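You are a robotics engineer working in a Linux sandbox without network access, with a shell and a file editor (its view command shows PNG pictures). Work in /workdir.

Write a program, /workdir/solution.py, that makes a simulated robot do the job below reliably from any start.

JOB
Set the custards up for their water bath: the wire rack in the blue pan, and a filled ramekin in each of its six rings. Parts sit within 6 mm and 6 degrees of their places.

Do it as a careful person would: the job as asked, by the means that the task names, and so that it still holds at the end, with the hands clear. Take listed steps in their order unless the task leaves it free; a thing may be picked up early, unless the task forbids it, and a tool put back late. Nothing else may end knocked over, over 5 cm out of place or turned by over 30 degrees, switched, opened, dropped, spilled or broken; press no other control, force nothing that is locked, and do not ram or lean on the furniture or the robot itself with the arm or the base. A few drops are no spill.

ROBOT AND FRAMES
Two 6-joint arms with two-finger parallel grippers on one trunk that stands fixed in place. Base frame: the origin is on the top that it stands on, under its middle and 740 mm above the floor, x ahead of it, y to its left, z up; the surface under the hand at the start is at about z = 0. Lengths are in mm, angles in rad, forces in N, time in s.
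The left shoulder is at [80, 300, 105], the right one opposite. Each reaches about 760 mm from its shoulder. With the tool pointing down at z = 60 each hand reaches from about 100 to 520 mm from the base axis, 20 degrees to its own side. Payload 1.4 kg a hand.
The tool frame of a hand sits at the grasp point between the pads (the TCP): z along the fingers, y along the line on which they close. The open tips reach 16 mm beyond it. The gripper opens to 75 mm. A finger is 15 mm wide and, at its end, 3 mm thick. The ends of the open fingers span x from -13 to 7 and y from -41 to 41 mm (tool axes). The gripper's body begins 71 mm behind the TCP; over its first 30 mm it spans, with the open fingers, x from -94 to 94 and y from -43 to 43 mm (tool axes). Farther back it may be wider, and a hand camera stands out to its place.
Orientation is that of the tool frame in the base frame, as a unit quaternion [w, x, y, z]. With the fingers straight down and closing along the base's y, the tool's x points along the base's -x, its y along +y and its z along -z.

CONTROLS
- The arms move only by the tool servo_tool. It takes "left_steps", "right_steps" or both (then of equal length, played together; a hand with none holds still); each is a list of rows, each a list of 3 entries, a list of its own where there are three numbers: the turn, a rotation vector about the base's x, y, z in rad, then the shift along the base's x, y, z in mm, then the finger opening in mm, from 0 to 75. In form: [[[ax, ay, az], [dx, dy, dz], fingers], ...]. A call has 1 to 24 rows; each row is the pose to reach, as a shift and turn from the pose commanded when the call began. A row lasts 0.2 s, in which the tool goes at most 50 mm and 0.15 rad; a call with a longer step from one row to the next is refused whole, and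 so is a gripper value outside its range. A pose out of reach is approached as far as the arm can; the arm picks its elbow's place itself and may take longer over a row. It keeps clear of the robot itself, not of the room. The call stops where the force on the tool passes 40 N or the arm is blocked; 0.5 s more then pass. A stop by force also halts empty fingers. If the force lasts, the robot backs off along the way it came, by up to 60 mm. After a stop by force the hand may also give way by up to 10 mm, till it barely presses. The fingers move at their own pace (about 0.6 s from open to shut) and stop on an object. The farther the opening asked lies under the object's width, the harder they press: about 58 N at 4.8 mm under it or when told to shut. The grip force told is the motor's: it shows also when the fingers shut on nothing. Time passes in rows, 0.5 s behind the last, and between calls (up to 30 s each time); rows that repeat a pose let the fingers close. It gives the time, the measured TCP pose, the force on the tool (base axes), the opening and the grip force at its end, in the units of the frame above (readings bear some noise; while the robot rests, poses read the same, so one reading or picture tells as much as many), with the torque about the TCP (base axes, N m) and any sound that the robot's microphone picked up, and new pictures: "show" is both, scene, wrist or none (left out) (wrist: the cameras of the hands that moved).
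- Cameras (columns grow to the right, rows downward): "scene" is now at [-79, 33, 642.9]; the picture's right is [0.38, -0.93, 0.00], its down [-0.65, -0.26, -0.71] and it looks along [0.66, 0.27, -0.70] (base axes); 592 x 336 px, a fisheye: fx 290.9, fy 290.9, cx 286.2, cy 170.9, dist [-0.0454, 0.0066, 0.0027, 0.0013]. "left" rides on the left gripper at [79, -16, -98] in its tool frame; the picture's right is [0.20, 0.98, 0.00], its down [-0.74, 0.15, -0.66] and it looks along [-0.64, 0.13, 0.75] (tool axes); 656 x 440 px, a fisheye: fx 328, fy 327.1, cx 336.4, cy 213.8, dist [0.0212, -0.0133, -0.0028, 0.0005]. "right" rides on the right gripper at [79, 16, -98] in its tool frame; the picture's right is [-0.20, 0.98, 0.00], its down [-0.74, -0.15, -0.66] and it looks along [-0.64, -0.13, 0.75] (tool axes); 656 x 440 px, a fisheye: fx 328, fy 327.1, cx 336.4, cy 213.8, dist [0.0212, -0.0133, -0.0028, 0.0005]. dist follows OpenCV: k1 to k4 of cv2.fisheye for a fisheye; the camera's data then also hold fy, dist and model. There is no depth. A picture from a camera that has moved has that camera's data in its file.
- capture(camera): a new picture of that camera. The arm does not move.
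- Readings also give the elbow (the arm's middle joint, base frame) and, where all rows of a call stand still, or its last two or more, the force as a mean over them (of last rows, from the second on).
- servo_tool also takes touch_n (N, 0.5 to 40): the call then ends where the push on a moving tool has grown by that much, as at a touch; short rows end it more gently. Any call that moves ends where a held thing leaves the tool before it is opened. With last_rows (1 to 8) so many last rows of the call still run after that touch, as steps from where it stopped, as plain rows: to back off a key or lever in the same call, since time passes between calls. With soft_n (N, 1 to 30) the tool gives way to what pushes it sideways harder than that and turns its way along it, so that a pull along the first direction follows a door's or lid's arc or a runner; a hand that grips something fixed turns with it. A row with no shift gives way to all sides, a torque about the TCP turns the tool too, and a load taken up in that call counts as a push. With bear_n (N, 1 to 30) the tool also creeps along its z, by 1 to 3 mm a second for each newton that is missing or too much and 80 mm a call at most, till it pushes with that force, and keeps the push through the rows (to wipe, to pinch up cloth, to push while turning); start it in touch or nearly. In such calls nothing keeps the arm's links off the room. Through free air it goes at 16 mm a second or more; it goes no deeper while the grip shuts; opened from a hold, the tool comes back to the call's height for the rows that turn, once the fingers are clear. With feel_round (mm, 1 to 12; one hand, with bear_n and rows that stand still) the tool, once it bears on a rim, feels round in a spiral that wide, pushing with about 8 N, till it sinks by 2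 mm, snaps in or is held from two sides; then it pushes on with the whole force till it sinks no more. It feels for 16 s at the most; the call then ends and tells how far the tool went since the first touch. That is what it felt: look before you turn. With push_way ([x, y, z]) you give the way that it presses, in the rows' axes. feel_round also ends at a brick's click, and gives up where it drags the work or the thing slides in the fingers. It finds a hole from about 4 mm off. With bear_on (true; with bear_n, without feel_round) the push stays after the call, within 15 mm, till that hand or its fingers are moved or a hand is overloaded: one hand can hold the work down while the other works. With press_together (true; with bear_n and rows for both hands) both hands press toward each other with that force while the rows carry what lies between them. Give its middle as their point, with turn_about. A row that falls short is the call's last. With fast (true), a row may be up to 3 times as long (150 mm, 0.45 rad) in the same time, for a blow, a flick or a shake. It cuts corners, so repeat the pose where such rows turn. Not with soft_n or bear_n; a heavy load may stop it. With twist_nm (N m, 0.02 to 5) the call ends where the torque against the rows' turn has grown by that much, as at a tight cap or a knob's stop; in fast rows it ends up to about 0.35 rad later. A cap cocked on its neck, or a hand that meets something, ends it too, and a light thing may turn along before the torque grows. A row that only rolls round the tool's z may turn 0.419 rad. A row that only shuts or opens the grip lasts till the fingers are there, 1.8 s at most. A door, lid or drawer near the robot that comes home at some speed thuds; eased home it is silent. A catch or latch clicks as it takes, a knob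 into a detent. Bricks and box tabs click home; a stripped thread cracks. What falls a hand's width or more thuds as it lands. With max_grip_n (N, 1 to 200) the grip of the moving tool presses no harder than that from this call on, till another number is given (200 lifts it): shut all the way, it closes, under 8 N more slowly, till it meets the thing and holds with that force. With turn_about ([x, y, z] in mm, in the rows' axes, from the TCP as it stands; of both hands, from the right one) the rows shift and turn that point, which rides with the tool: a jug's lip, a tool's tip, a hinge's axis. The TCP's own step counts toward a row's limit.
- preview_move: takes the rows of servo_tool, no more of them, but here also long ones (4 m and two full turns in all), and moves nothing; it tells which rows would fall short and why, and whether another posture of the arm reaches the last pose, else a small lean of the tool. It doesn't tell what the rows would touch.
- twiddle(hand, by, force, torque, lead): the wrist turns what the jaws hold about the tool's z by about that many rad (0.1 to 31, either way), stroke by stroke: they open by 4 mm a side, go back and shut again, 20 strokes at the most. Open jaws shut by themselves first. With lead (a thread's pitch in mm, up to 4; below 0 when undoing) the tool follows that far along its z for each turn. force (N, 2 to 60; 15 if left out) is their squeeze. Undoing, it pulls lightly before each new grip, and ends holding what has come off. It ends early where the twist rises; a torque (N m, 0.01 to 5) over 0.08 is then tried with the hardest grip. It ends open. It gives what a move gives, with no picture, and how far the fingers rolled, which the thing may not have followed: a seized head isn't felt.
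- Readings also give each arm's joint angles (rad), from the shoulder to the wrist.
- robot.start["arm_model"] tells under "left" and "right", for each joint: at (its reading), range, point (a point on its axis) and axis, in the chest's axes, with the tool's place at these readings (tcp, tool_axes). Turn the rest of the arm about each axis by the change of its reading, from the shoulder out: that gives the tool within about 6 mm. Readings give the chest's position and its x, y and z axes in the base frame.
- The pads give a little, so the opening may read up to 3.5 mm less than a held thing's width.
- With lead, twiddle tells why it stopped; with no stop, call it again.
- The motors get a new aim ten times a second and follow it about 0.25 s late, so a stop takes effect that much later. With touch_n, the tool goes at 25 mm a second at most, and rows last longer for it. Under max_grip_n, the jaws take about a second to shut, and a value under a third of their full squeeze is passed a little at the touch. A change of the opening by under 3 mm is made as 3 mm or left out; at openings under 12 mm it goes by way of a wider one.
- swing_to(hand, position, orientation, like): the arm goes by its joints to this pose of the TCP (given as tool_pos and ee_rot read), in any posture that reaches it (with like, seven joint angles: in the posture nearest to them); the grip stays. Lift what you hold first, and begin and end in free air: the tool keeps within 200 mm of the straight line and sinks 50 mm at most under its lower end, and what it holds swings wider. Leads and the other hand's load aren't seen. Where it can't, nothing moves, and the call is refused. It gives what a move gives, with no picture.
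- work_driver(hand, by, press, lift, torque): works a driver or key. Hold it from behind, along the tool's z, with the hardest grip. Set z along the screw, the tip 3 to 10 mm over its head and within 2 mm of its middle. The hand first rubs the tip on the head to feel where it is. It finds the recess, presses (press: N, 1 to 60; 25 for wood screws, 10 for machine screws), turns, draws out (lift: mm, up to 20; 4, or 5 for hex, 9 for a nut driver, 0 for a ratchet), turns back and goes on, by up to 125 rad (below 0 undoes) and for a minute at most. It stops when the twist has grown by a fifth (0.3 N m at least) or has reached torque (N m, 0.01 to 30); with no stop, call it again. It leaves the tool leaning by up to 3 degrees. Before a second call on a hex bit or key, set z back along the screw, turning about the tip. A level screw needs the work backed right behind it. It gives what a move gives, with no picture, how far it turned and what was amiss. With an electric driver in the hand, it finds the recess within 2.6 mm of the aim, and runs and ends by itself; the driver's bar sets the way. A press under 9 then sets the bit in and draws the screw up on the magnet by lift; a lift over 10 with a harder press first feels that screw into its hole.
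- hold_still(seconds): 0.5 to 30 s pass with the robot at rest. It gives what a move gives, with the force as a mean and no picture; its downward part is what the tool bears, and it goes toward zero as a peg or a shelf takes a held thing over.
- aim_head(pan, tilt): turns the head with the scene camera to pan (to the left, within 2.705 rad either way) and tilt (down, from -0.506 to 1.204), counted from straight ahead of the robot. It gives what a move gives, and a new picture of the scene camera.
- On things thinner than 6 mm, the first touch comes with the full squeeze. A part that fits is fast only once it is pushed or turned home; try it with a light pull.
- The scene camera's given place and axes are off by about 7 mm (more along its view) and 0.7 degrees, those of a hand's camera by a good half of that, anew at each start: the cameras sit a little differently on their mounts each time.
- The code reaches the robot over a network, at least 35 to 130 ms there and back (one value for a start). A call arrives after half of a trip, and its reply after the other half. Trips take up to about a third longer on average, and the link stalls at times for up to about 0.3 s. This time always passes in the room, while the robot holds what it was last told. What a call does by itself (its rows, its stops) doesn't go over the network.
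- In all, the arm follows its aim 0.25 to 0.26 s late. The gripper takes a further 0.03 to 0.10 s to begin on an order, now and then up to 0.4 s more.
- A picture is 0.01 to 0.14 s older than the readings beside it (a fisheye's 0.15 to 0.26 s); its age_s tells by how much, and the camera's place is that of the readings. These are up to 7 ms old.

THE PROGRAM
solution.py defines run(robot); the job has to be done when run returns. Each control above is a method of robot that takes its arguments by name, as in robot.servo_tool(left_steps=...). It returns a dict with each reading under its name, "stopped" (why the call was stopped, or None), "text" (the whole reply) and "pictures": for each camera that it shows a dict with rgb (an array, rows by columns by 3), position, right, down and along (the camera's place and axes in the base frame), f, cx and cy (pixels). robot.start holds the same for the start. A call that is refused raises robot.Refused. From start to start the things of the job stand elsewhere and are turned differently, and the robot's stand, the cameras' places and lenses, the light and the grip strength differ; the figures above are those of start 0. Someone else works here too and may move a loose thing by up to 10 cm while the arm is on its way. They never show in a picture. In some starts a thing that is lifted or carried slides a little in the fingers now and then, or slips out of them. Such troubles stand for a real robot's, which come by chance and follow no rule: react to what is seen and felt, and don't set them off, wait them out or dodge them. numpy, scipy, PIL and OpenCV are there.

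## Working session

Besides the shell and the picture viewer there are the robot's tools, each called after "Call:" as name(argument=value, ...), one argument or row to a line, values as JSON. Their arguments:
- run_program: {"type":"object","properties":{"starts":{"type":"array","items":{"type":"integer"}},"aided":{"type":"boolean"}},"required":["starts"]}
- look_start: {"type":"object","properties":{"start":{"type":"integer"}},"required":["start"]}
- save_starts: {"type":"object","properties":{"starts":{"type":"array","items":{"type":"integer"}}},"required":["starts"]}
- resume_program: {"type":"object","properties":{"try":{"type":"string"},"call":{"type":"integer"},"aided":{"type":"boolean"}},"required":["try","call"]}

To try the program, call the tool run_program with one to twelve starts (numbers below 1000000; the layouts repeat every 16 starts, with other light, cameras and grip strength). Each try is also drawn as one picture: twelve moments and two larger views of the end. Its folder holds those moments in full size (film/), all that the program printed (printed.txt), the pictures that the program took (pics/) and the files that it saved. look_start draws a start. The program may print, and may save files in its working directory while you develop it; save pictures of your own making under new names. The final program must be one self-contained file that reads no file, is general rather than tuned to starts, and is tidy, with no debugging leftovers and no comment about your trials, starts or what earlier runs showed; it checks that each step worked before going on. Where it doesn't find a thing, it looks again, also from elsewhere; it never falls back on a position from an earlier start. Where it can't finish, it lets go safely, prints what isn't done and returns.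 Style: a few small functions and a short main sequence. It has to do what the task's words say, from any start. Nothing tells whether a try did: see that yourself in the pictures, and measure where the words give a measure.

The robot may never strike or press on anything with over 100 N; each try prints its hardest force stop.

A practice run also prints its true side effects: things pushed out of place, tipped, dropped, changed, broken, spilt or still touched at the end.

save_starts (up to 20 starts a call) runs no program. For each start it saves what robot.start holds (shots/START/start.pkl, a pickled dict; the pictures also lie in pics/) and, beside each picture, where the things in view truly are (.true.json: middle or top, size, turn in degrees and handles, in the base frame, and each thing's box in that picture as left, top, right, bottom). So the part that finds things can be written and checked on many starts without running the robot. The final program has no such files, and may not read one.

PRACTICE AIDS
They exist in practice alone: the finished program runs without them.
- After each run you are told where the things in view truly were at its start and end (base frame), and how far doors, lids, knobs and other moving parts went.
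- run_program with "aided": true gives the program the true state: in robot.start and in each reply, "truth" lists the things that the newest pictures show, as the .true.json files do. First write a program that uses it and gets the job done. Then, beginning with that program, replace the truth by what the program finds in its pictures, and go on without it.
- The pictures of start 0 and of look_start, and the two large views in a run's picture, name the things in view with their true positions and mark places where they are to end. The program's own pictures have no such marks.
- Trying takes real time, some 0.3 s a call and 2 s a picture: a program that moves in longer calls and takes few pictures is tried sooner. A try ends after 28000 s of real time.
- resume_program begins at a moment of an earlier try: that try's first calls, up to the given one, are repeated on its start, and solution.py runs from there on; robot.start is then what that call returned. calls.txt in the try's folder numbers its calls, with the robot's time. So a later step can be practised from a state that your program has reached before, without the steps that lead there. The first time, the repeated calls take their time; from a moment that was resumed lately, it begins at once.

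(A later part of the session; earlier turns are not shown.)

```bash
cd /workdir; sed -n 1,420p solution.py
```

```text
"""Set the wire rack in the blue pan, then a filled ramekin in each of its six rings.

The head camera tells roughly where things are. Every grasp and every setting down is
steered by the hand's camera, which fits outline models of the things to its pictures.
Lengths are in mm, angles in degrees unless named otherwise; poses are 4 x 4 matrices.
"""
from collections import namedtuple
from functools import partial
from itertools import product

import cv2
import numpy as np
from scipy.optimize import least_squares
from scipy.spatial.transform import Rotation

UP = np.array([0.0, 0.0, 1.0])

# Ramekin: the origin is in the middle of its rim.
RIM_R, BEAD_R, CUP_H, TAPER = 44.2, 2.0, 49.0, 5.0
FOOT_R, FOOT_DEPTH, CUSTARD_R, CUSTARD_DEPTH = 40.7, 44.3, 35.9, 16.5
# Rack and pan: the origin is under the middle, x runs along the long side.
RING_R, RING_Z, BAR_Z, HANDLE_X, HANDLE_Z = 44.75, 28.3, 8.7, 156.0, 88.0
RINGS = [np.array([x, y, 0.0]) for y in (54.0, -54.0) for x in (-108.0, 0.0, 108.0)]
SEAT_Z = 57.7
PAN_X, PAN_Y, PAN_H, PAN_FLANGE, PAN_FLOOR = 173.0, 118.0, 50.0, 8.0, 3.5


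# ---------------------------------------------------------------- geometry

def unit(v):
    return v / (np.linalg.norm(v, axis=-1, keepdims=True) + 1e-12)


def turn(vector):
    """Pose that turns by a rotation vector given in degrees."""
    pose = np.eye(4)
    pose[:3, :3] = cv2.Rodrigues(np.radians(np.asarray(vector, float)))[0]
    return pose


def shift(vector):
    pose = np.eye(4)
    pose[:3, 3] = vector
    return pose


def frame(position, axes):
    pose = shift(position)
    pose[:3, :3] = Rotation.from_matrix(np.transpose(axes)).as_matrix()
    return pose


def inverse(pose):
    return np.linalg.inv(pose)


def apply(pose, points):
    return np.asarray(points) @ pose[:3, :3].T + pose[:3, 3]


def rotation_of(pose):
    return Rotation.from_matrix(pose[:3, :3]).as_rotvec(degrees=True)


def nudged(pose, step):
    """The pose turned about its origin by step[:3] and shifted by step[3:], in base axes."""
    return shift(pose[:3, 3] + step[3:]) @ turn(step[:3]) @ shift(-pose[:3, 3]) @ pose


def step_between(start, end):
    return np.r_[rotation_of(end @ inverse(start)), end[:3, 3] - start[:3, 3]]


def level_pose(position, yaw=0.0):
    return shift(position) @ turn(UP * yaw)


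def bearing(vector):
    return np.degrees(np.arctan2(vector[1], vector[0]))


def heading_of(pose):
    return bearing(pose[:3, 0])


def facing(pose, heading, period=0.01):
    """The pose turned about its own z, by a multiple of the period, to face the heading."""
    angle = bearing(pose[:3, :3].T @ turn(UP * heading)[:3, 0])
    return pose @ turn(UP * period * round(angle / period))


def levelled(pose, height):
    return level_pose([*pose[:2, 3], height], heading_of(pose))


def tilt_of(pose):
    return np.degrees(np.arccos(np.clip(pose[2, 2], -1, 1)))


def gap(a, b):
    """Distance between two poses seen from above."""
    return np.linalg.norm(a[:2, 3] - b[:2, 3])


def box_distance(x, y, half_x, half_y):
    return np.maximum(np.abs(x) - half_x, np.abs(y) - half_y)


def polyline(corners, spacing):
    """Points along a line through the corners, and its direction at each."""
    points, along = [], []
    for a, b in zip(np.array(corners[:-1], float), np.array(corners[1:], float)):
        n = max(1, round(np.linalg.norm(b - a) / spacing))
        points.append(a + np.outer((np.arange(n) + 0.5) / n, b - a))
        along.append(np.tile(unit(b - a), (n, 1)))
    return np.vstack(points), np.vstack(along)


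def circle(radius, centre, n=48):
    a = np.arange(n) * 2 * np.pi / n
    return radius * np.c_[np.cos(a), np.sin(a), 0 * a] + centre, np.c_[-np.sin(a), np.cos(a), 0 * a]


def joined(curves):
    return tuple(np.vstack(part) for part in zip(*curves))


class Trouble(Exception):
    """A step did not work out."""


# ---------------------------------------------------------------- pictures

class View:
    """A fisheye picture, the pose of its camera, and a mask of the pixels worth reading."""

    def __init__(self, picture, pose=None):
        self.pose = stated_pose(picture) if pose is None else pose
        self.focal = np.array([picture["f"], picture.get("fy", picture["f"])])
        self.centre = np.array([picture["cx"], picture["cy"]])
        self.lens = np.r_[np.asarray(picture.get("dist", np.zeros(4)))[::-1], 1.0]
        self.rgb = picture["rgb"]
        self.tone = np.log(self.rgb.astype(np.float32) + 12)
        red, green, blue = cv2.split(self.tone)
        self.bright = (red + green + blue) / 3
        self.creamy = 1.6 * green - blue
        self.blue = blue - red
        lit = cv2.blur(self.rgb.max(axis=2), (5, 5)) > 6
        self.clear = cv2.erode(lit.astype(np.uint8), np.ones((7, 7)), borderValue=0)

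    @property
    def eye(self):
        return self.pose[:3, 3]

    def pixels(self, points):
        p = (np.asarray(points) - self.eye) @ self.pose[:3, :3]
        radius = np.hypot(p[..., 0], p[..., 1]) + 1e-9
        angle = np.arctan2(radius, p[..., 2])
        scale = angle * np.polyval(self.lens, np.minimum(angle, 1.5) ** 2) / radius
        return self.centre + self.focal * p[..., :2] * scale[..., None]

    def hide(self, points):
        """Mask out what lies behind the convex hull of these points."""
        hull = cv2.convexHull(np.round(self.pixels(points)).astype(np.int32))
        cv2.fillConvexPoly(self.clear, hull, 0)


def stated_pose(picture):
    return frame(picture["position"], [picture["right"], picture["down"], picture["along"]])


def read(image, pixels, mode=cv2.INTER_LINEAR):
    return cv2.remap(image, pixels.astype(np.float32), None, mode)


# A probe tells, from the picture's values beside a line, how well an edge or a wire runs there.

def wire_probe(view, at, width):
    left, right = at(view.tone, -width / 2 - 1.3), at(view.tone, width / 2 + 1.3)
    cores = [at(view.tone, width * k) for k in (-0.3, 0, 0.3)]
    apart = [np.mean([np.linalg.norm(c - side, axis=2) for c in cores], axis=0) for side in (left, right)]
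    return (np.minimum(*apart) - 0.3 * np.linalg.norm(left - right, axis=2)) / 0.2


def rim_probe(view, at, width):
    core = at(view.bright, 0)
    rises = [core - at(view.bright, side * (width / 2 + 1)) for side in (-1, 1)]
    return (np.minimum(*rises) + 0.5 * np.minimum(np.maximum(*rises), 0.3)) / 0.2


def fall(at, image):
    """Drop of the image's value from the inner to the outer side of the line."""
    return at(image, -1.5) + at(image, -0.7) - at(image, 0.7) - at(image, 1.5)


def custard_probe(view, at, width):
    return fall(at, view.creamy) / 0.4


def enamel_probe(view, at, width):
    """Goes by the surplus of blue over the surroundings' tint, which a reflection on the enamel does not lessen."""
    tint = np.exp(np.percentile(at(view.blue, 3 * width), 70))
    surplus = np.maximum(np.exp(view.tone[..., 2]) - tint * np.exp(view.tone[..., 0]), 0)
    return fall(at, surplus) / (0.5 * np.percentile(at(surplus, -width / 2), 75) + 5)


def china_probe(view, at, width):
    change = fall(at, view.tone)
    return np.linalg.norm(change, axis=2) * np.where(change.sum(axis=2) > 0, 1, 0.6) / 0.6


def finger_probe(view, at, width):
    change = fall(at, view.tone)
    return np.linalg.norm(change, axis=2) * np.where(change.sum(axis=2) < 0, 1, 0.5) / 0.8


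# ---------------------------------------------------------------- outlines of the things

# Points of an outline, directions along it, directions to its outer side, probe and width.
Part = namedtuple("Part", "points along outward probe width")


def part(curve, probe, width=0.0, keep=slice(None)):
    points, along = curve[0][keep], curve[1][keep]
    return Part(points, along, np.cross(along, UP), probe, width)


def sight_line(points, eye, z):
    """Where the lines from the points to the eye pass the height z."""
    return points + (eye - points) * (z - points[:, 2:]) / (eye[2] - points[:, 2:])


def rack_outline(eye):
    wires = [circle(RING_R, ring + UP * RING_Z) for ring in RINGS]
    bars = []
    for s in (-1, 1):
        wires.append(polyline([(-146, s * 102, RING_Z), (146, s * 102, RING_Z)], 8))
        wires.append(polyline([(s * HANDLE_X, -92, RING_Z), (s * HANDLE_X, 92, RING_Z)], 8))
        for t in (-1, 1):
            wires.append(polyline([(s * HANDLE_X, t * 35, z) for z in (RING_Z + 5, HANDLE_Z - 8)], 5))
            bars.append(polyline([(x, s * 54 + t * 20, BAR_Z) for x in (-140, 140)], 12))
    grips = [polyline([(s * HANDLE_X, y, HANDLE_Z) for y in (-22, 22)], 4) for s in (-1, 1)]
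    return [part(joined(wires), wire_probe, 2.8), part(joined(bars), wire_probe, 5.5),
            part(joined(grips), wire_probe, 13.0)]


def pan_outline(eye):
    """The sides of the pan that have a clear silhouette: the flange's, or the foot's where that shows beyond it."""
    parts, (least, most) = [], (0.45, 9) if eye[2] > 450 else (0.12, 1.6)
    for x, y, z in ((PAN_X, PAN_Y, PAN_H - 1.5), (PAN_X - 5, PAN_Y - 5, 1)):
        sides = [((x, 16 - y), (x, y - 16)), ((x - 16, y), (16 - x, y)),
                 ((-x, y - 16), (-x, 16 - y)), ((16 - x, -y), (x - 16, -y))]
        points, along = joined([polyline([(*a, z), (*b, z)], 5) for a, b in sides])
        beyond = ((eye - points) * np.cross(along, UP)).sum(axis=1) / (eye[2] - z)
        clear = (-most < beyond) & (beyond < least) if z > 1 else beyond > 0.45
        parts.append(part((points, along), enamel_probe, PAN_FLANGE, clear))
    return parts


BEAD = circle(RIM_R - BEAD_R, -UP * BEAD_R, 72)
CUSTARD = circle(CUSTARD_R, -UP * CUSTARD_DEPTH, 72)
FOOT = circle(FOOT_R, -UP * FOOT_DEPTH, 72)


def rim_edge(eye, side):
    """The outer (side 1) or inner (-1) edge of the ramekin's rounded rim as it shows from above."""
    points, along = BEAD
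    return points + side * BEAD_R * unit(np.cross(along, eye - points)), along


def before_wall(eye):
    """How far the eye is in front of the ramekin's outer wall, all the way round."""
    points, along = BEAD
    return ((eye - points) * (np.cross(along, UP) - UP * np.radians(TAPER))).sum(axis=1)


def custard_outline(eye):
    """The custard's border: where it meets the wall, and where the rim cuts it off."""
    def within(curve, z, radius):
        seen = np.linalg.norm(sight_line(curve[0], eye, z)[:, :2], axis=1) < radius - 1
        return part(curve, custard_probe, keep=seen & (eye[2] > 0))

    return [within(CUSTARD, -BEAD_R, RIM_R - 2 * BEAD_R), within(rim_edge(eye, -1), -CUSTARD_DEPTH, CUSTARD_R)]


def ramekin_outline(eye, in_ring=False):
    """The custard's border and the ramekin's silhouette; from afar or in a ring, the rim stands in for that."""
    rim, front = part(rim_edge(eye, 0.25), rim_probe, 3.4), before_wall(eye)
    if np.linalg.norm(eye) > 330:
        return custard_outline(eye) + [rim]
    near_side = rim if in_ring else part(FOOT, china_probe, keep=front > 8)
    return custard_outline(eye) + [part(rim_edge(eye, 1), china_probe, keep=front < 0), near_side]


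def tipped_outline(eye):
    """The custard's border and the whole silhouette of a ramekin that may show any side."""
    front = before_wall(eye) > 0
    parts = [part(rim_edge(eye, np.sign(eye[2])), china_probe, keep=front != (eye[2] > 0)),
             part(FOOT, china_probe, keep=front == (eye[2] > -FOOT_DEPTH))]
    for k in np.flatnonzero(front != np.roll(front, 1)):
        points, along = polyline([BEAD[0][k] * [1.02, 1.02, 3], FOOT[0][k]], 3.5)
        parts.append(Part(points, along, unit(points * [1, 1, 0]), china_probe, 0.0))
    return custard_outline(eye) + parts


def behind_ramekin(points, eye, ring, margin):
    hidden = np.zeros(len(points), bool)
    for depth in (0, 15, 30, 45):
        centre = RINGS[ring] + UP * (SEAT_Z - depth)
        off_axis = np.linalg.norm(sight_line(points, eye, centre[2]) - centre, axis=1)
        hidden |= (off_axis < RIM_R + margin - depth / 8) & (points[:, 2] < centre[2])
    return hidden


def bath_outline(filled, eye):
    """What the pan's wall and the ramekins in the filled rings leave in sight of the rack."""
    parts = []
    for piece in rack_outline(eye):
        x, y, _ = sight_line(piece.points, eye, PAN_H - PAN_FLOOR).T
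        seen = (box_distance(x, y, PAN_X - PAN_FLANGE, PAN_Y - PAN_FLANGE) < -2) | (piece.points[:, 2] > PAN_H)
        for ring in filled:
            seen &= ~behind_ramekin(piece.points, eye, ring, 2)
        parts.append(part(piece, piece.probe, piece.width, seen))
    return parts


def empty_ring_outline(ring, filled, eye):
    """The wires in sight that a ramekin in this ring would hide."""
    return [part(piece, piece.probe, piece.width, behind_ramekin(piece.points, eye, ring, -3))
            for piece in bath_outline(filled, eye)]


FINGER_BACK = [(7.0, 2.5, 16), (8.2, 6.8, -12.2), (8.5, 18.1, -40)]
FINGER_FACE = [(7.0, 0, 16), (-5.1, 0, 16), (-24.3, 0, -10), (-45.6, 0, -42)]


def finger_points(corners, side, opening):
    return (np.array(corners) + [0, opening / 2, 0]) * [1, side, 1]


def finger_outline(opening):
    """The edges of both fingers that the hand's camera sees against the room, in the tool frame."""
    parts = []
    for side in (-1, 1):
        for corners, outward in ((FINGER_BACK, side), (FINGER_FACE, -side)):
            points, along = polyline(finger_points(corners, side, opening), 3)
            parts.append(Part(points, along, np.tile([0, outward, 0], (len(points), 1)), finger_probe, 0.0))
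    return parts


def hide_fingers(view, tool, opening):
    root = [(14, 32, -52), (14, 32, -72), (14, -2, -72), (-48, -2, -72), (9, 4, 18), (-7, -1, 18)]
    for side in (-1, 1):
        view.hide(apply(tool, finger_points(FINGER_BACK + FINGER_FACE + root, side, opening)))


def hide_ramekin(view, pose):
    view.hide(apply(pose, np.vstack([circle(RIM_R + 2, UP)[0], circle(FOOT_R + 1, -UP * CUP_H)[0]])))


def hide_rack(view, pose):
    for piece in rack_outline(view.eye):
        starts, ends = (apply(pose, piece.points + way * piece.along) for way in (-6, 6))
        widths = piece.width * view.focal[0] / np.linalg.norm(starts - view.eye, axis=1)
        for start, end, width in zip(view.pixels(starts), view.pixels(ends), widths):
            cv2.line(view.clear, np.int32(start), np.int32(end), 0, int(width) + 5)


# ---------------------------------------------------------------- fitting outlines to pictures

Fit = namedtuple("Fit", "pose match count")
LOOSE, LEVEL, CLOSE = (6, 6, 20, 12), (1, 6, 20, 4), (1.5, 2, 8, 6)
AFAR, FLAT, FIXED = (5, 5, 20, 6), (0.1, 3, 10, 0.3), (0.1, 0.1, 0.1, 0.1)


def in_sight(view, pose, outline):
    """The parts of the outline, each cut down to the points that the picture can show."""
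    parts = []
    for piece in outline(apply(inverse(pose), view.eye)):
        if len(piece.points):
            seen = read(view.clear, view.pixels(apply(pose, piece.points))[None], cv2.INTER_NEAREST)[0] > 0
            parts.append(Part(*(values[seen] for values in piece[:3]), piece.probe, piece.width))
    return [piece for piece in parts if len(piece.points)]


def find_edges(view, pose, piece, spread):
    """For each point of the piece: where the picture shows it, the normal there, and a weight."""
    points = apply(pose, piece.points)
    pixels = view.pixels(points)
    along = unit(view.pixels(apply(pose, piece.points + piece.along)) - pixels)
    normal = along[:, ::-1] * [1, -1]
    outer = view.pixels(apply(pose, piece.points + piece.outward)) - pixels
    normal *= np.where((normal * outer).sum(axis=1) < 0, -1, 1)[:, None]
    width = piece.width * view.focal[0] / np.linalg.norm(points - view.eye, axis=1)[:, None]
    offsets = np.linspace(-2, 2, 41) * max(spread, 2)

    def at(image, aside):
        line = pixels[:, None] + (offsets + aside)[..., None] * normal[:, None]
        return sum(read(image, line + k * along[:, None]) for k in (-1.5, 0, 1.5)) / 3

    answer = piece.probe(view, at, width)
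    best = np.argmax(answer * np.exp(-0.5 * (offsets / max(spread, 2)) ** 2), axis=1)
    found = pixels + offsets[best, None] * normal
    weight = np.clip(answer[np.arange(len(best)), best] - 0.25, 0, 1) * read(view.clear, found[None], cv2.INTER_NEAREST)[0]
    return piece.points, found, normal, weight


def fit(view, outline, guess, slack, spread=10.0):
    """Pull an outline onto the picture from a guess that is good to slack (tilt, turn, place, height).

    Gives the pose, the share of the visible outline that the picture bears out, and its count of points.
    """
    pose, stiffness = guess, np.diag(np.repeat(2 / np.array(slack), [2, 1, 2, 1]))
    for reach in np.r_[np.geomspace(spread * view.focal[0] / np.linalg.norm(guess[:3, 3] - view.eye), 2, 6), 2]:
        pieces = in_sight(view, pose, outline)
        if not pieces:
            return Fit(guess, 0.0, 0)
        points, found, normal, weight = map(np.concatenate, zip(*[find_edges(view, pose, p, reach) for p in pieces]))

        def misses(candidate):
```

Call:
run_program(
  starts=[50003,50004,50005,50006,50007,50008,50009,50010,50011,50012,50013,50014],
)

```text
start 50003: the program ran to its end; ended at 948 s after 628 calls; force stops 0; side effects: none; picture: runs/066_start50003/film.png
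truly, at the start (base frame, mm): enamel pan middle [370.0, 217.0, 25.0], turned -89.0 degrees; wire rack middle [341.0, 539.0, 47.0], turned 5.0 degrees; filled ramekin middle [227.0, -235.0, 30.0], turned -98.0 degrees; filled ramekin middle [338.0, -238.0, 30.0], turned 91.0 degrees; filled ramekin middle [509.0, -221.0, 34.0], turned 65.0 degrees; filled ramekin middle [242.0, -38.0, 34.0], turned -25.0 degrees; filled ramekin middle [360.0, -47.0, 34.0], turned -2.0 degrees; filled ramekin middle [479.0, -55.0, 34.0], turned 21.0 degrees; ramekin board middle [356.0, -106.0, 5.0], turned -94.0 degrees; bath leaflet middle [623.0, 230.0, 133.0], turned -90.0 degrees
truly, at the end (base frame, mm): enamel pan middle [370.0, 217.0, 25.0], turned -89.0 degrees; wire rack middle [372.0, 216.0, 51.0], turned -89.0 degrees; filled ramekin middle [319.0, 324.0, 37.0], turned 48.0 degrees; filled ramekin middle [318.0, 214.0, 37.0], turned -169.0 degrees; filled ramekin middle [322.0, 106.0, 37.0], turned 164.0 degrees; filled ramekin middle [426.0, 325.0, 37.0], turned 42.0 degrees; filled ramekin middle [426.0, 216.0, 37.0], turned 59.0 degrees; filled ramekin middle [428.0, 107.0, 37.0], turned 135.0 degrees; ramekin board middle [356.0, -106.0, 5.0], turned -94.0 degrees
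Setback: the rack does not sit in the middle of the pan
The rack and all six ramekins are set.

start 50004: the program ran to its end; ended at 869 s after 611 calls; force stops 0; side effects: none; picture: runs/066_start50004/film.png
truly, at the start (base frame, mm): enamel pan middle [389.0, 224.0, 25.0], turned -90.0 degrees; wire rack middle [344.0, 558.0, 47.0], turned 5.0 degrees; filled ramekin middle [181.0, -256.0, 24.0], turned 100.0 degrees; filled ramekin middle [385.0, -153.0, 34.0], turned -1.0 degrees; filled ramekin middle [539.0, -187.0, 30.0], turned 67.0 degrees; filled ramekin middle [126.0, 8.0, 24.0], turned 7.0 degrees; filled ramekin middle [337.0, -42.0, 34.0], turned 4.0 degrees; filled ramekin middle [494.0, -64.0, 34.0], turned 174.0 degrees; ramekin board middle [339.0, -102.0, 5.0], turned -88.0 degrees; bath leaflet middle [627.0, 212.0, 133.0], turned -91.0 degrees
truly, at the end (base frame, mm): enamel pan middle [389.0, 224.0, 25.0], turned -90.0 degrees; wire rack middle [390.0, 225.0, 51.0], turned -90.0 degrees; filled ramekin middle [337.0, 334.0, 37.0], turned -74.0 degrees; filled ramekin middle [445.0, 117.0, 37.0], turned 147.0 degrees; filled ramekin middle [336.0, 117.0, 37.0], turned 175.0 degrees; filled ramekin middle [445.0, 332.0, 37.0], turned 164.0 degrees; filled ramekin middle [443.0, 224.0, 37.0], turned 76.0 degrees; filled ramekin middle [336.0, 224.0, 37.0], turned -56.0 degrees; ramekin board middle [339.0, -102.0, 5.0], turned -88.0 degrees
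The rack and all six ramekins are set.

start 50005: the program ran to its end; ended at 933 s after 633 calls; force stops 0; side effects: none; picture: runs/066_start50005/film.png
truly, at the start (base frame, mm): enamel pan middle [391.0, 242.0, 25.0], turned -89.0 degrees; wire rack middle [344.0, 550.0, 47.0], turned 1.0 degrees; filled ramekin middle [191.0, -228.0, 30.0], turned -33.0 degrees; filled ramekin middle [354.0, -242.0, 30.0], turned -84.0 degrees; filled ramekin middle [542.0, -225.0, 31.0], turned 31.0 degrees; filled ramekin middle [233.0, -8.0, 34.0], turned -95.0 degrees; filled ramekin middle [371.0, -46.0, 34.0], turned 0.0 degrees; filled ramekin middle [490.0, -50.0, 34.0], turned 23.0 degrees; ramekin board middle [369.0, -105.0, 5.0], turned -92.0 degrees; bath leaflet middle [628.0, 245.0, 133.0], turned -91.0 degrees
truly, at the end (base frame, mm): enamel pan middle [391.0, 242.0, 25.0], turned -89.0 degrees; wire rack middle [393.0, 242.0, 51.0], turned -89.0 degrees; filled ramekin middle [449.0, 134.0, 37.0], turned 90.0 degrees; filled ramekin middle [340.0, 242.0, 37.0], turned 36.0 degrees; filled ramekin middle [341.0, 132.0, 37.0], turned 132.0 degrees; filled ramekin middle [445.0, 350.0, 37.0], turned -25.0 degrees; filled ramekin middle [447.0, 244.0, 37.0], turned 142.0 degrees; filled ramekin middle [336.0, 349.0, 37.0], turned -138.0 degrees; ramekin board middle [369.0, -105.0, 5.0], turned -92.0 degrees
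Setback: the rack does not sit in the middle of the pan
The rack and all six ramekins are set.

start 50006: the program ran to its end; ended at 922 s after 622 calls; force stops 0; side effects: none; picture: runs/066_start50006/film.png
truly, at the start (base frame, mm): enamel pan middle [391.0, 218.0, 25.0], turned -90.0 degrees; wire rack middle [346.0, 577.0, 47.0], turned -5.0 degrees; filled ramekin middle [249.0, -154.0, 34.0], turned -90.0 degrees; filled ramekin middle [368.0, -154.0, 34.0], turned -67.0 degrees; filled ramekin middle [496.0, -234.0, 29.0], turned 12.0 degrees; filled ramekin middle [173.0, 19.0, 29.0], turned -34.0 degrees; filled ramekin middle [368.0, -36.0, 34.0], turned 2.0 degrees; filled ramekin middle [487.0, -36.0, 34.0], turned 25.0 degrees; bath leaflet middle [623.0, 230.0, 133.0], turned -90.0 degrees; ramekin board middle [368.0, -95.0, 5.0], turned -90.0 degrees
truly, at the end (base frame, mm): enamel pan middle [391.0, 218.0, 25.0], turned -90.0 degrees; wire rack middle [393.0, 219.0, 51.0], turned -90.0 degrees; filled ramekin middle [447.0, 110.0, 37.0], turned 66.0 degrees; filled ramekin middle [339.0, 218.0, 37.0], turned 20.0 degrees; filled ramekin middle [339.0, 111.0, 37.0], turned 110.0 degrees; filled ramekin middle [446.0, 327.0, 37.0], turned 101.0 degrees; filled ramekin middle [447.0, 220.0, 37.0], turned 141.0 degrees; filled ramekin middle [339.0, 326.0, 37.0], turned -153.0 degrees; ramekin board middle [368.0, -95.0, 5.0], turned -90.0 degrees
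The rack and all six ramekins are set.

start 50007: the program ran to its end; ended at 966 s after 654 calls; force stops 0; side effects: none; picture: runs/066_start50007/film.png
truly, at the start (base frame, mm): enamel pan middle [329.0, 200.0, 25.0], turned -87.0 degrees; wire rack middle [328.0, 522.0, 47.0], turned 3.0 degrees; filled ramekin middle [210.0, -229.0, 34.0], turned 158.0 degrees; filled ramekin middle [343.0, -223.0, 34.0], turned 165.0 degrees; filled ramekin middle [465.0, -261.0, 34.0], turned -111.0 degrees; filled ramekin middle [227.0, -79.0, 34.0], turned -28.0 degrees; filled ramekin middle [345.0, -93.0, 34.0], turned -5.0 degrees; filled ramekin middle [463.0, -107.0, 34.0], turned 18.0 degrees; ramekin board middle [338.0, -152.0, 5.0], turned -97.0 degrees; bath leaflet middle [573.0, 180.0, 133.0], turned -90.0 degrees
truly, at the end (base frame, mm): enamel pan middle [329.0, 200.0, 25.0], turned -87.0 degrees; wire rack middle [328.0, 198.0, 51.0], turned -87.0 degrees; filled ramekin middle [388.0, 92.0, 37.0], turned -137.0 degrees; filled ramekin middle [275.0, 196.0, 37.0], turned -98.0 degrees; filled ramekin middle [281.0, 88.0, 37.0], turned -10.0 degrees; filled ramekin middle [377.0, 308.0, 37.0], turned 57.0 degrees; filled ramekin middle [382.0, 201.0, 37.0], turned 80.0 degrees; filled ramekin middle [270.0, 303.0, 37.0], turned -154.0 degrees; ramekin board middle [338.0, -152.0, 5.0], turned -97.0 degrees; bath leaflet middle [573.0, 180.0, 133.0], turned -90.0 degrees
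Setback: the rack does not sit in the middle of the pan
The rack and all six ramekins are set.

start 50008: the program ran to its end; ended at 878 s after 590 calls; force stops 0; side effects: none; picture: runs/066_start50008/film.png
truly, at the start (base frame, mm): enamel pan middle [372.0, 227.0, 25.0], turned -89.0 degrees; wire rack middle [383.0, 575.0, 47.0], turned -1.0 degrees; filled ramekin middle [155.0, -192.0, 31.0], turned -168.0 degrees; filled ramekin middle [408.0, -235.0, 31.0], turned 175.0 degrees; filled ramekin middle [534.0, -227.0, 29.0], turned -128.0 degrees; filled ramekin middle [219.0, -52.0, 34.0], turned -21.0 degrees; filled ramekin middle [338.0, -52.0, 34.0], turned 2.0 degrees; filled ramekin middle [544.0, -68.0, 24.0], turned -13.0 degrees; bath leaflet middle [609.0, 232.0, 133.0], turned -88.0 degrees; ramekin board middle [338.0, -111.0, 5.0], turned -90.0 degrees
truly, at the end (base frame, mm): enamel pan middle [372.0, 227.0, 25.0], turned -89.0 degrees; wire rack middle [371.0, 227.0, 51.0], turned -89.0 degrees; filled ramekin middle [428.0, 119.0, 37.0], turned -12.0 degrees; filled ramekin middle [317.0, 228.0, 37.0], turned -62.0 degrees; filled ramekin middle [320.0, 117.0, 37.0], turned -13.0 degrees; filled ramekin middle [424.0, 335.0, 37.0], turned 52.0 degrees; filled ramekin middle [425.0, 228.0, 37.0], turned 72.0 degrees; filled ramekin middle [316.0, 335.0, 37.0], turned 117.0 degrees; ramekin board middle [338.0, -111.0, 5.0], turned -90.0 degrees; bath leaflet middle [609.0, 232.0, 133.0], turned -88.0 degrees
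The rack and all six ramekins are set.

start 50009: the program ran to its end; ended at 860 s after 582 calls; force stops 0; side effects: none; picture: runs/066_start50009/film.png
truly, at the start (base frame, mm): enamel pan middle [386.0, 235.0, 25.0], turned -86.0 degrees; wire rack middle [414.0, 566.0, 47.0], turned 0.0 degrees; filled ramekin middle [154.0, -203.0, 31.0], turned -103.0 degrees; filled ramekin middle [292.0, -192.0, 34.0], turned -127.0 degrees; filled ramekin middle [480.0, -151.0, 34.0], turned -6.0 degrees; filled ramekin middle [129.0, 4.0, 29.0], turned -28.0 degrees; filled ramekin middle [329.0, -27.0, 34.0], turned 4.0 degrees; filled ramekin middle [447.0, -22.0, 34.0], turned 27.0 degrees; bath leaflet middle [623.0, 230.0, 133.0], turned -90.0 degrees; ramekin board middle [331.0, -86.0, 5.0], turned -88.0 degrees
truly, at the end (base frame, mm): enamel pan middle [386.0, 235.0, 25.0], turned -86.0 degrees; wire rack middle [387.0, 234.0, 51.0], turned -86.0 degrees; filled ramekin middle [328.0, 337.0, 37.0], turned -16.0 degrees; filled ramekin middle [334.0, 229.0, 37.0], turned -25.0 degrees; filled ramekin middle [342.0, 121.0, 37.0], turned 90.0 degrees; filled ramekin middle [435.0, 346.0, 37.0], turned 145.0 degrees; filled ramekin middle [443.0, 237.0, 37.0], turned 46.0 degrees; filled ramekin middle [450.0, 128.0, 37.0], turned 138.0 degrees; ramekin board middle [331.0, -86.0, 5.0], turned -88.0 degrees
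The rack and all six ramekins are set.

start 50010: the program ran to its end; ended at 823 s after 532 calls; force stops 0; side effects: none; picture: runs/066_start50010/film.png
truly, at the start (base frame, mm): enamel pan middle [373.0, 244.0, 25.0], turned -95.0 degrees; wire rack middle [340.0, 570.0, 47.0], turned -8.0 degrees; filled ramekin middle [163.0, -135.0, 32.0], turned 86.0 degrees; filled ramekin middle [340.0, -150.0, 34.0], turned -64.0 degrees; filled ramekin middle [499.0, -212.0, 30.0], turned 144.0 degrees; filled ramekin middle [140.0, 11.0, 30.0], turned 41.0 degrees; filled ramekin middle [335.0, -31.0, 34.0], turned 5.0 degrees; filled ramekin middle [524.0, -53.0, 30.0], turned 150.0 degrees; bath leaflet middle [623.0, 230.0, 133.0], turned -90.0 degrees; ramekin board middle [338.0, -90.0, 5.0], turned -87.0 degrees
truly, at the end (base frame, mm): enamel pan middle [373.0, 244.0, 25.0], turned -95.0 degrees; wire rack middle [372.0, 244.0, 51.0], turned -95.0 degrees; filled ramekin middle [417.0, 131.0, 37.0], turned 128.0 degrees; filled ramekin middle [328.0, 357.0, 37.0], turned 99.0 degrees; filled ramekin middle [310.0, 141.0, 37.0], turned -126.0 degrees; filled ramekin middle [436.0, 348.0, 37.0], turned -161.0 degrees; filled ramekin middle [427.0, 241.0, 37.0], turned 60.0 degrees; filled ramekin middle [320.0, 249.0, 37.0], turned -46.0 degrees; ramekin board middle [338.0, -90.0, 5.0], turned -87.0 degrees
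The rack and all six ramekins are set.

start 50011: the program ran to its end; ended at 947 s after 618 calls; force stops 0; side effects: none; picture: runs/066_start50011/film.png
truly, at the start (base frame, mm): enamel pan middle [338.0, 166.0, 25.0], turned -88.0 degrees; wire rack middle [299.0, 530.0, 47.0], turned -5.0 degrees; filled ramekin middle [163.0, -94.0, 34.0], turned -92.0 degrees; filled ramekin middle [318.0, -204.0, 34.0], turned -67.0 degrees; filled ramekin middle [490.0, -236.0, 33.0], turned 177.0 degrees; filled ramekin middle [133.0, 44.0, 24.0], turned 116.0 degrees; filled ramekin middle [318.0, -86.0, 34.0], turned 2.0 degrees; filled ramekin middle [453.0, -113.0, 34.0], turned -163.0 degrees; ramekin board middle [318.0, -145.0, 5.0], turned -90.0 degrees; bath leaflet middle [573.0, 180.0, 133.0], turned -90.0 degrees
truly, at the end (base frame, mm): enamel pan middle [338.0, 166.0, 25.0], turned -88.0 degrees; wire rack middle [336.0, 165.0, 51.0], turned -89.0 degrees; filled ramekin middle [390.0, 165.0, 37.0], turned -49.0 degrees; filled ramekin middle [282.0, 164.0, 37.0], turned 43.0 degrees; filled ramekin middle [284.0, 56.0, 37.0], turned -23.0 degrees; filled ramekin middle [388.0, 273.0, 37.0], turned -106.0 degrees; filled ramekin middle [395.0, 58.0, 37.0], turned 156.0 degrees; filled ramekin middle [279.0, 272.0, 37.0], turned 53.0 degrees; ramekin board middle [318.0, -145.0, 5.0], turned -90.0 degrees; bath leaflet middle [573.0, 180.0, 133.0], turned -90.0 degrees
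Setback: stopped in row 5 (right hand): the held thing left the tool; the commanded pose is now the measured one
Setback: the ramekin has been moved
The rack and all six ramekins are set.

start 50012: the program ran to its end; ended at 911 s after 593 calls; force stops 0; side effects: none; picture: runs/066_start50012/film.png
truly, at the start (base frame, mm): enamel pan middle [374.0, 209.0, 25.0], turned -90.0 degrees; wire rack middle [362.0, 578.0, 47.0], turned -1.0 degrees; filled ramekin middle [192.0, -230.0, 30.0], turned -34.0 degrees; filled ramekin middle [364.0, -245.0, 24.0], turned -92.0 degrees; filled ramekin middle [474.0, -187.0, 34.0], turned -178.0 degrees; filled ramekin middle [232.0, -34.0, 34.0], turned -21.0 degrees; filled ramekin middle [351.0, -34.0, 34.0], turned 2.0 degrees; filled ramekin middle [469.0, -33.0, 34.0], turned 25.0 degrees; bath leaflet middle [623.0, 230.0, 133.0], turned -90.0 degrees; ramekin board middle [351.0, -93.0, 5.0], turned -90.0 degrees
truly, at the end (base frame, mm): enamel pan middle [374.0, 209.0, 25.0], turned -90.0 degrees; wire rack middle [372.0, 210.0, 51.0], turned -90.0 degrees; filled ramekin middle [319.0, 320.0, 37.0], turned 71.0 degrees; filled ramekin middle [319.0, 210.0, 37.0], turned 8.0 degrees; filled ramekin middle [318.0, 102.0, 37.0], turned -87.0 degrees; filled ramekin middle [426.0, 317.0, 37.0], turned 46.0 degrees; filled ramekin middle [427.0, 208.0, 37.0], turned 68.0 degrees; filled ramekin middle [426.0, 101.0, 37.0], turned -162.0 degrees; ramekin board middle [351.0, -93.0, 5.0], turned -90.0 degrees
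Setback: the rack has been moved
The rack and all six ramekins are set.

start 50013: the program ran to its end; ended at 959 s after 612 calls; force stops 0; side effects: none; picture: runs/066_start50013/film.png
truly, at the start (base frame, mm): enamel pan middle [368.0, 230.0, 25.0], turned -90.0 degrees; wire rack middle [371.0, 572.0, 47.0], turned -2.0 degrees; filled ramekin middle [155.0, -164.0, 24.0], turned 94.0 degrees; filled ramekin middle [388.0, -151.0, 34.0], turned -70.0 degrees; filled ramekin middle [519.0, -218.0, 32.0], turned -81.0 degrees; filled ramekin middle [259.0, -16.0, 34.0], turned 34.0 degrees; filled ramekin middle [394.0, -32.0, 34.0], turned -1.0 degrees; filled ramekin middle [513.0, -38.0, 34.0], turned 22.0 degrees; bath leaflet middle [599.0, 234.0, 133.0], turned -91.0 degrees; ramekin board middle [391.0, -92.0, 5.0], turned -93.0 degrees
truly, at the end (base frame, mm): enamel pan middle [368.0, 230.0, 25.0], turned -90.0 degrees; wire rack middle [367.0, 228.0, 51.0], turned -90.0 degrees; filled ramekin middle [423.0, 230.0, 37.0], turned -165.0 degrees; filled ramekin middle [312.0, 336.0, 37.0], turned 105.0 degrees; filled ramekin middle [312.0, 121.0, 37.0], turned 23.0 degrees; filled ramekin middle [421.0, 337.0, 37.0], turned 106.0 degrees; filled ramekin middle [420.0, 120.0, 37.0], turned 136.0 degrees; filled ramekin middle [311.0, 227.0, 37.0], turned 106.0 degrees; ramekin board middle [391.0, -92.0, 5.0], turned -93.0 degrees; bath leaflet middle [599.0, 234.0, 133.0], turned -91.0 degrees
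The rack and all six ramekins are set.

start 50014: the program ran to its end; ended at 1121 s after 722 calls; force stops 1, the hardest at 40 N; side effects: none; picture: runs/066_start50014/film.png
truly, at the start (base frame, mm): enamel pan middle [376.0, 243.0, 25.0], turned -89.0 degrees; wire rack middle [346.0, 551.0, 47.0], turned 5.0 degrees; filled ramekin middle [302.0, -207.0, 34.0], turned 145.0 degrees; filled ramekin middle [433.0, -197.0, 34.0], turned 9.0 degrees; filled ramekin middle [589.0, -175.0, 30.0], turned -179.0 degrees; filled ramekin middle [206.0, -15.0, 30.0], turned 62.0 degrees; filled ramekin middle [397.0, -46.0, 34.0], turned 4.0 degrees; filled ramekin middle [599.0, -66.0, 24.0], turned -10.0 degrees; ramekin board middle [398.0, -105.0, 5.0], turned -88.0 degrees; bath leaflet middle [631.0, 242.0, 133.0], turned -91.0 degrees
truly, at the end (base frame, mm): enamel pan middle [376.0, 243.0, 25.0], turned -89.0 degrees; wire rack middle [377.0, 243.0, 51.0], turned -89.0 degrees; filled ramekin middle [320.0, 349.0, 37.0], turned -75.0 degrees; filled ramekin middle [323.0, 242.0, 37.0], turned 135.0 degrees; filled ramekin middle [434.0, 136.0, 37.0], turned 21.0 degrees; filled ramekin middle [429.0, 351.0, 37.0], turned 152.0 degrees; filled ramekin middle [430.0, 245.0, 37.0], turned 115.0 degrees; filled ramekin middle [325.0, 134.0, 37.0], turned 98.0 degrees; ramekin board middle [398.0, -105.0, 5.0], turned -88.0 degrees
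Setback: stopped in row 7 (left hand): the held thing left the tool; the commanded pose is now the measured one
Setback: the hand cannot get at the ramekin
Setback: stopped in row 3 (right hand): the force on the tool passed its limit at 40 N (the readings are from after the stop); the commanded pose is now the measured one
The rack and all six ramekins are set.
```

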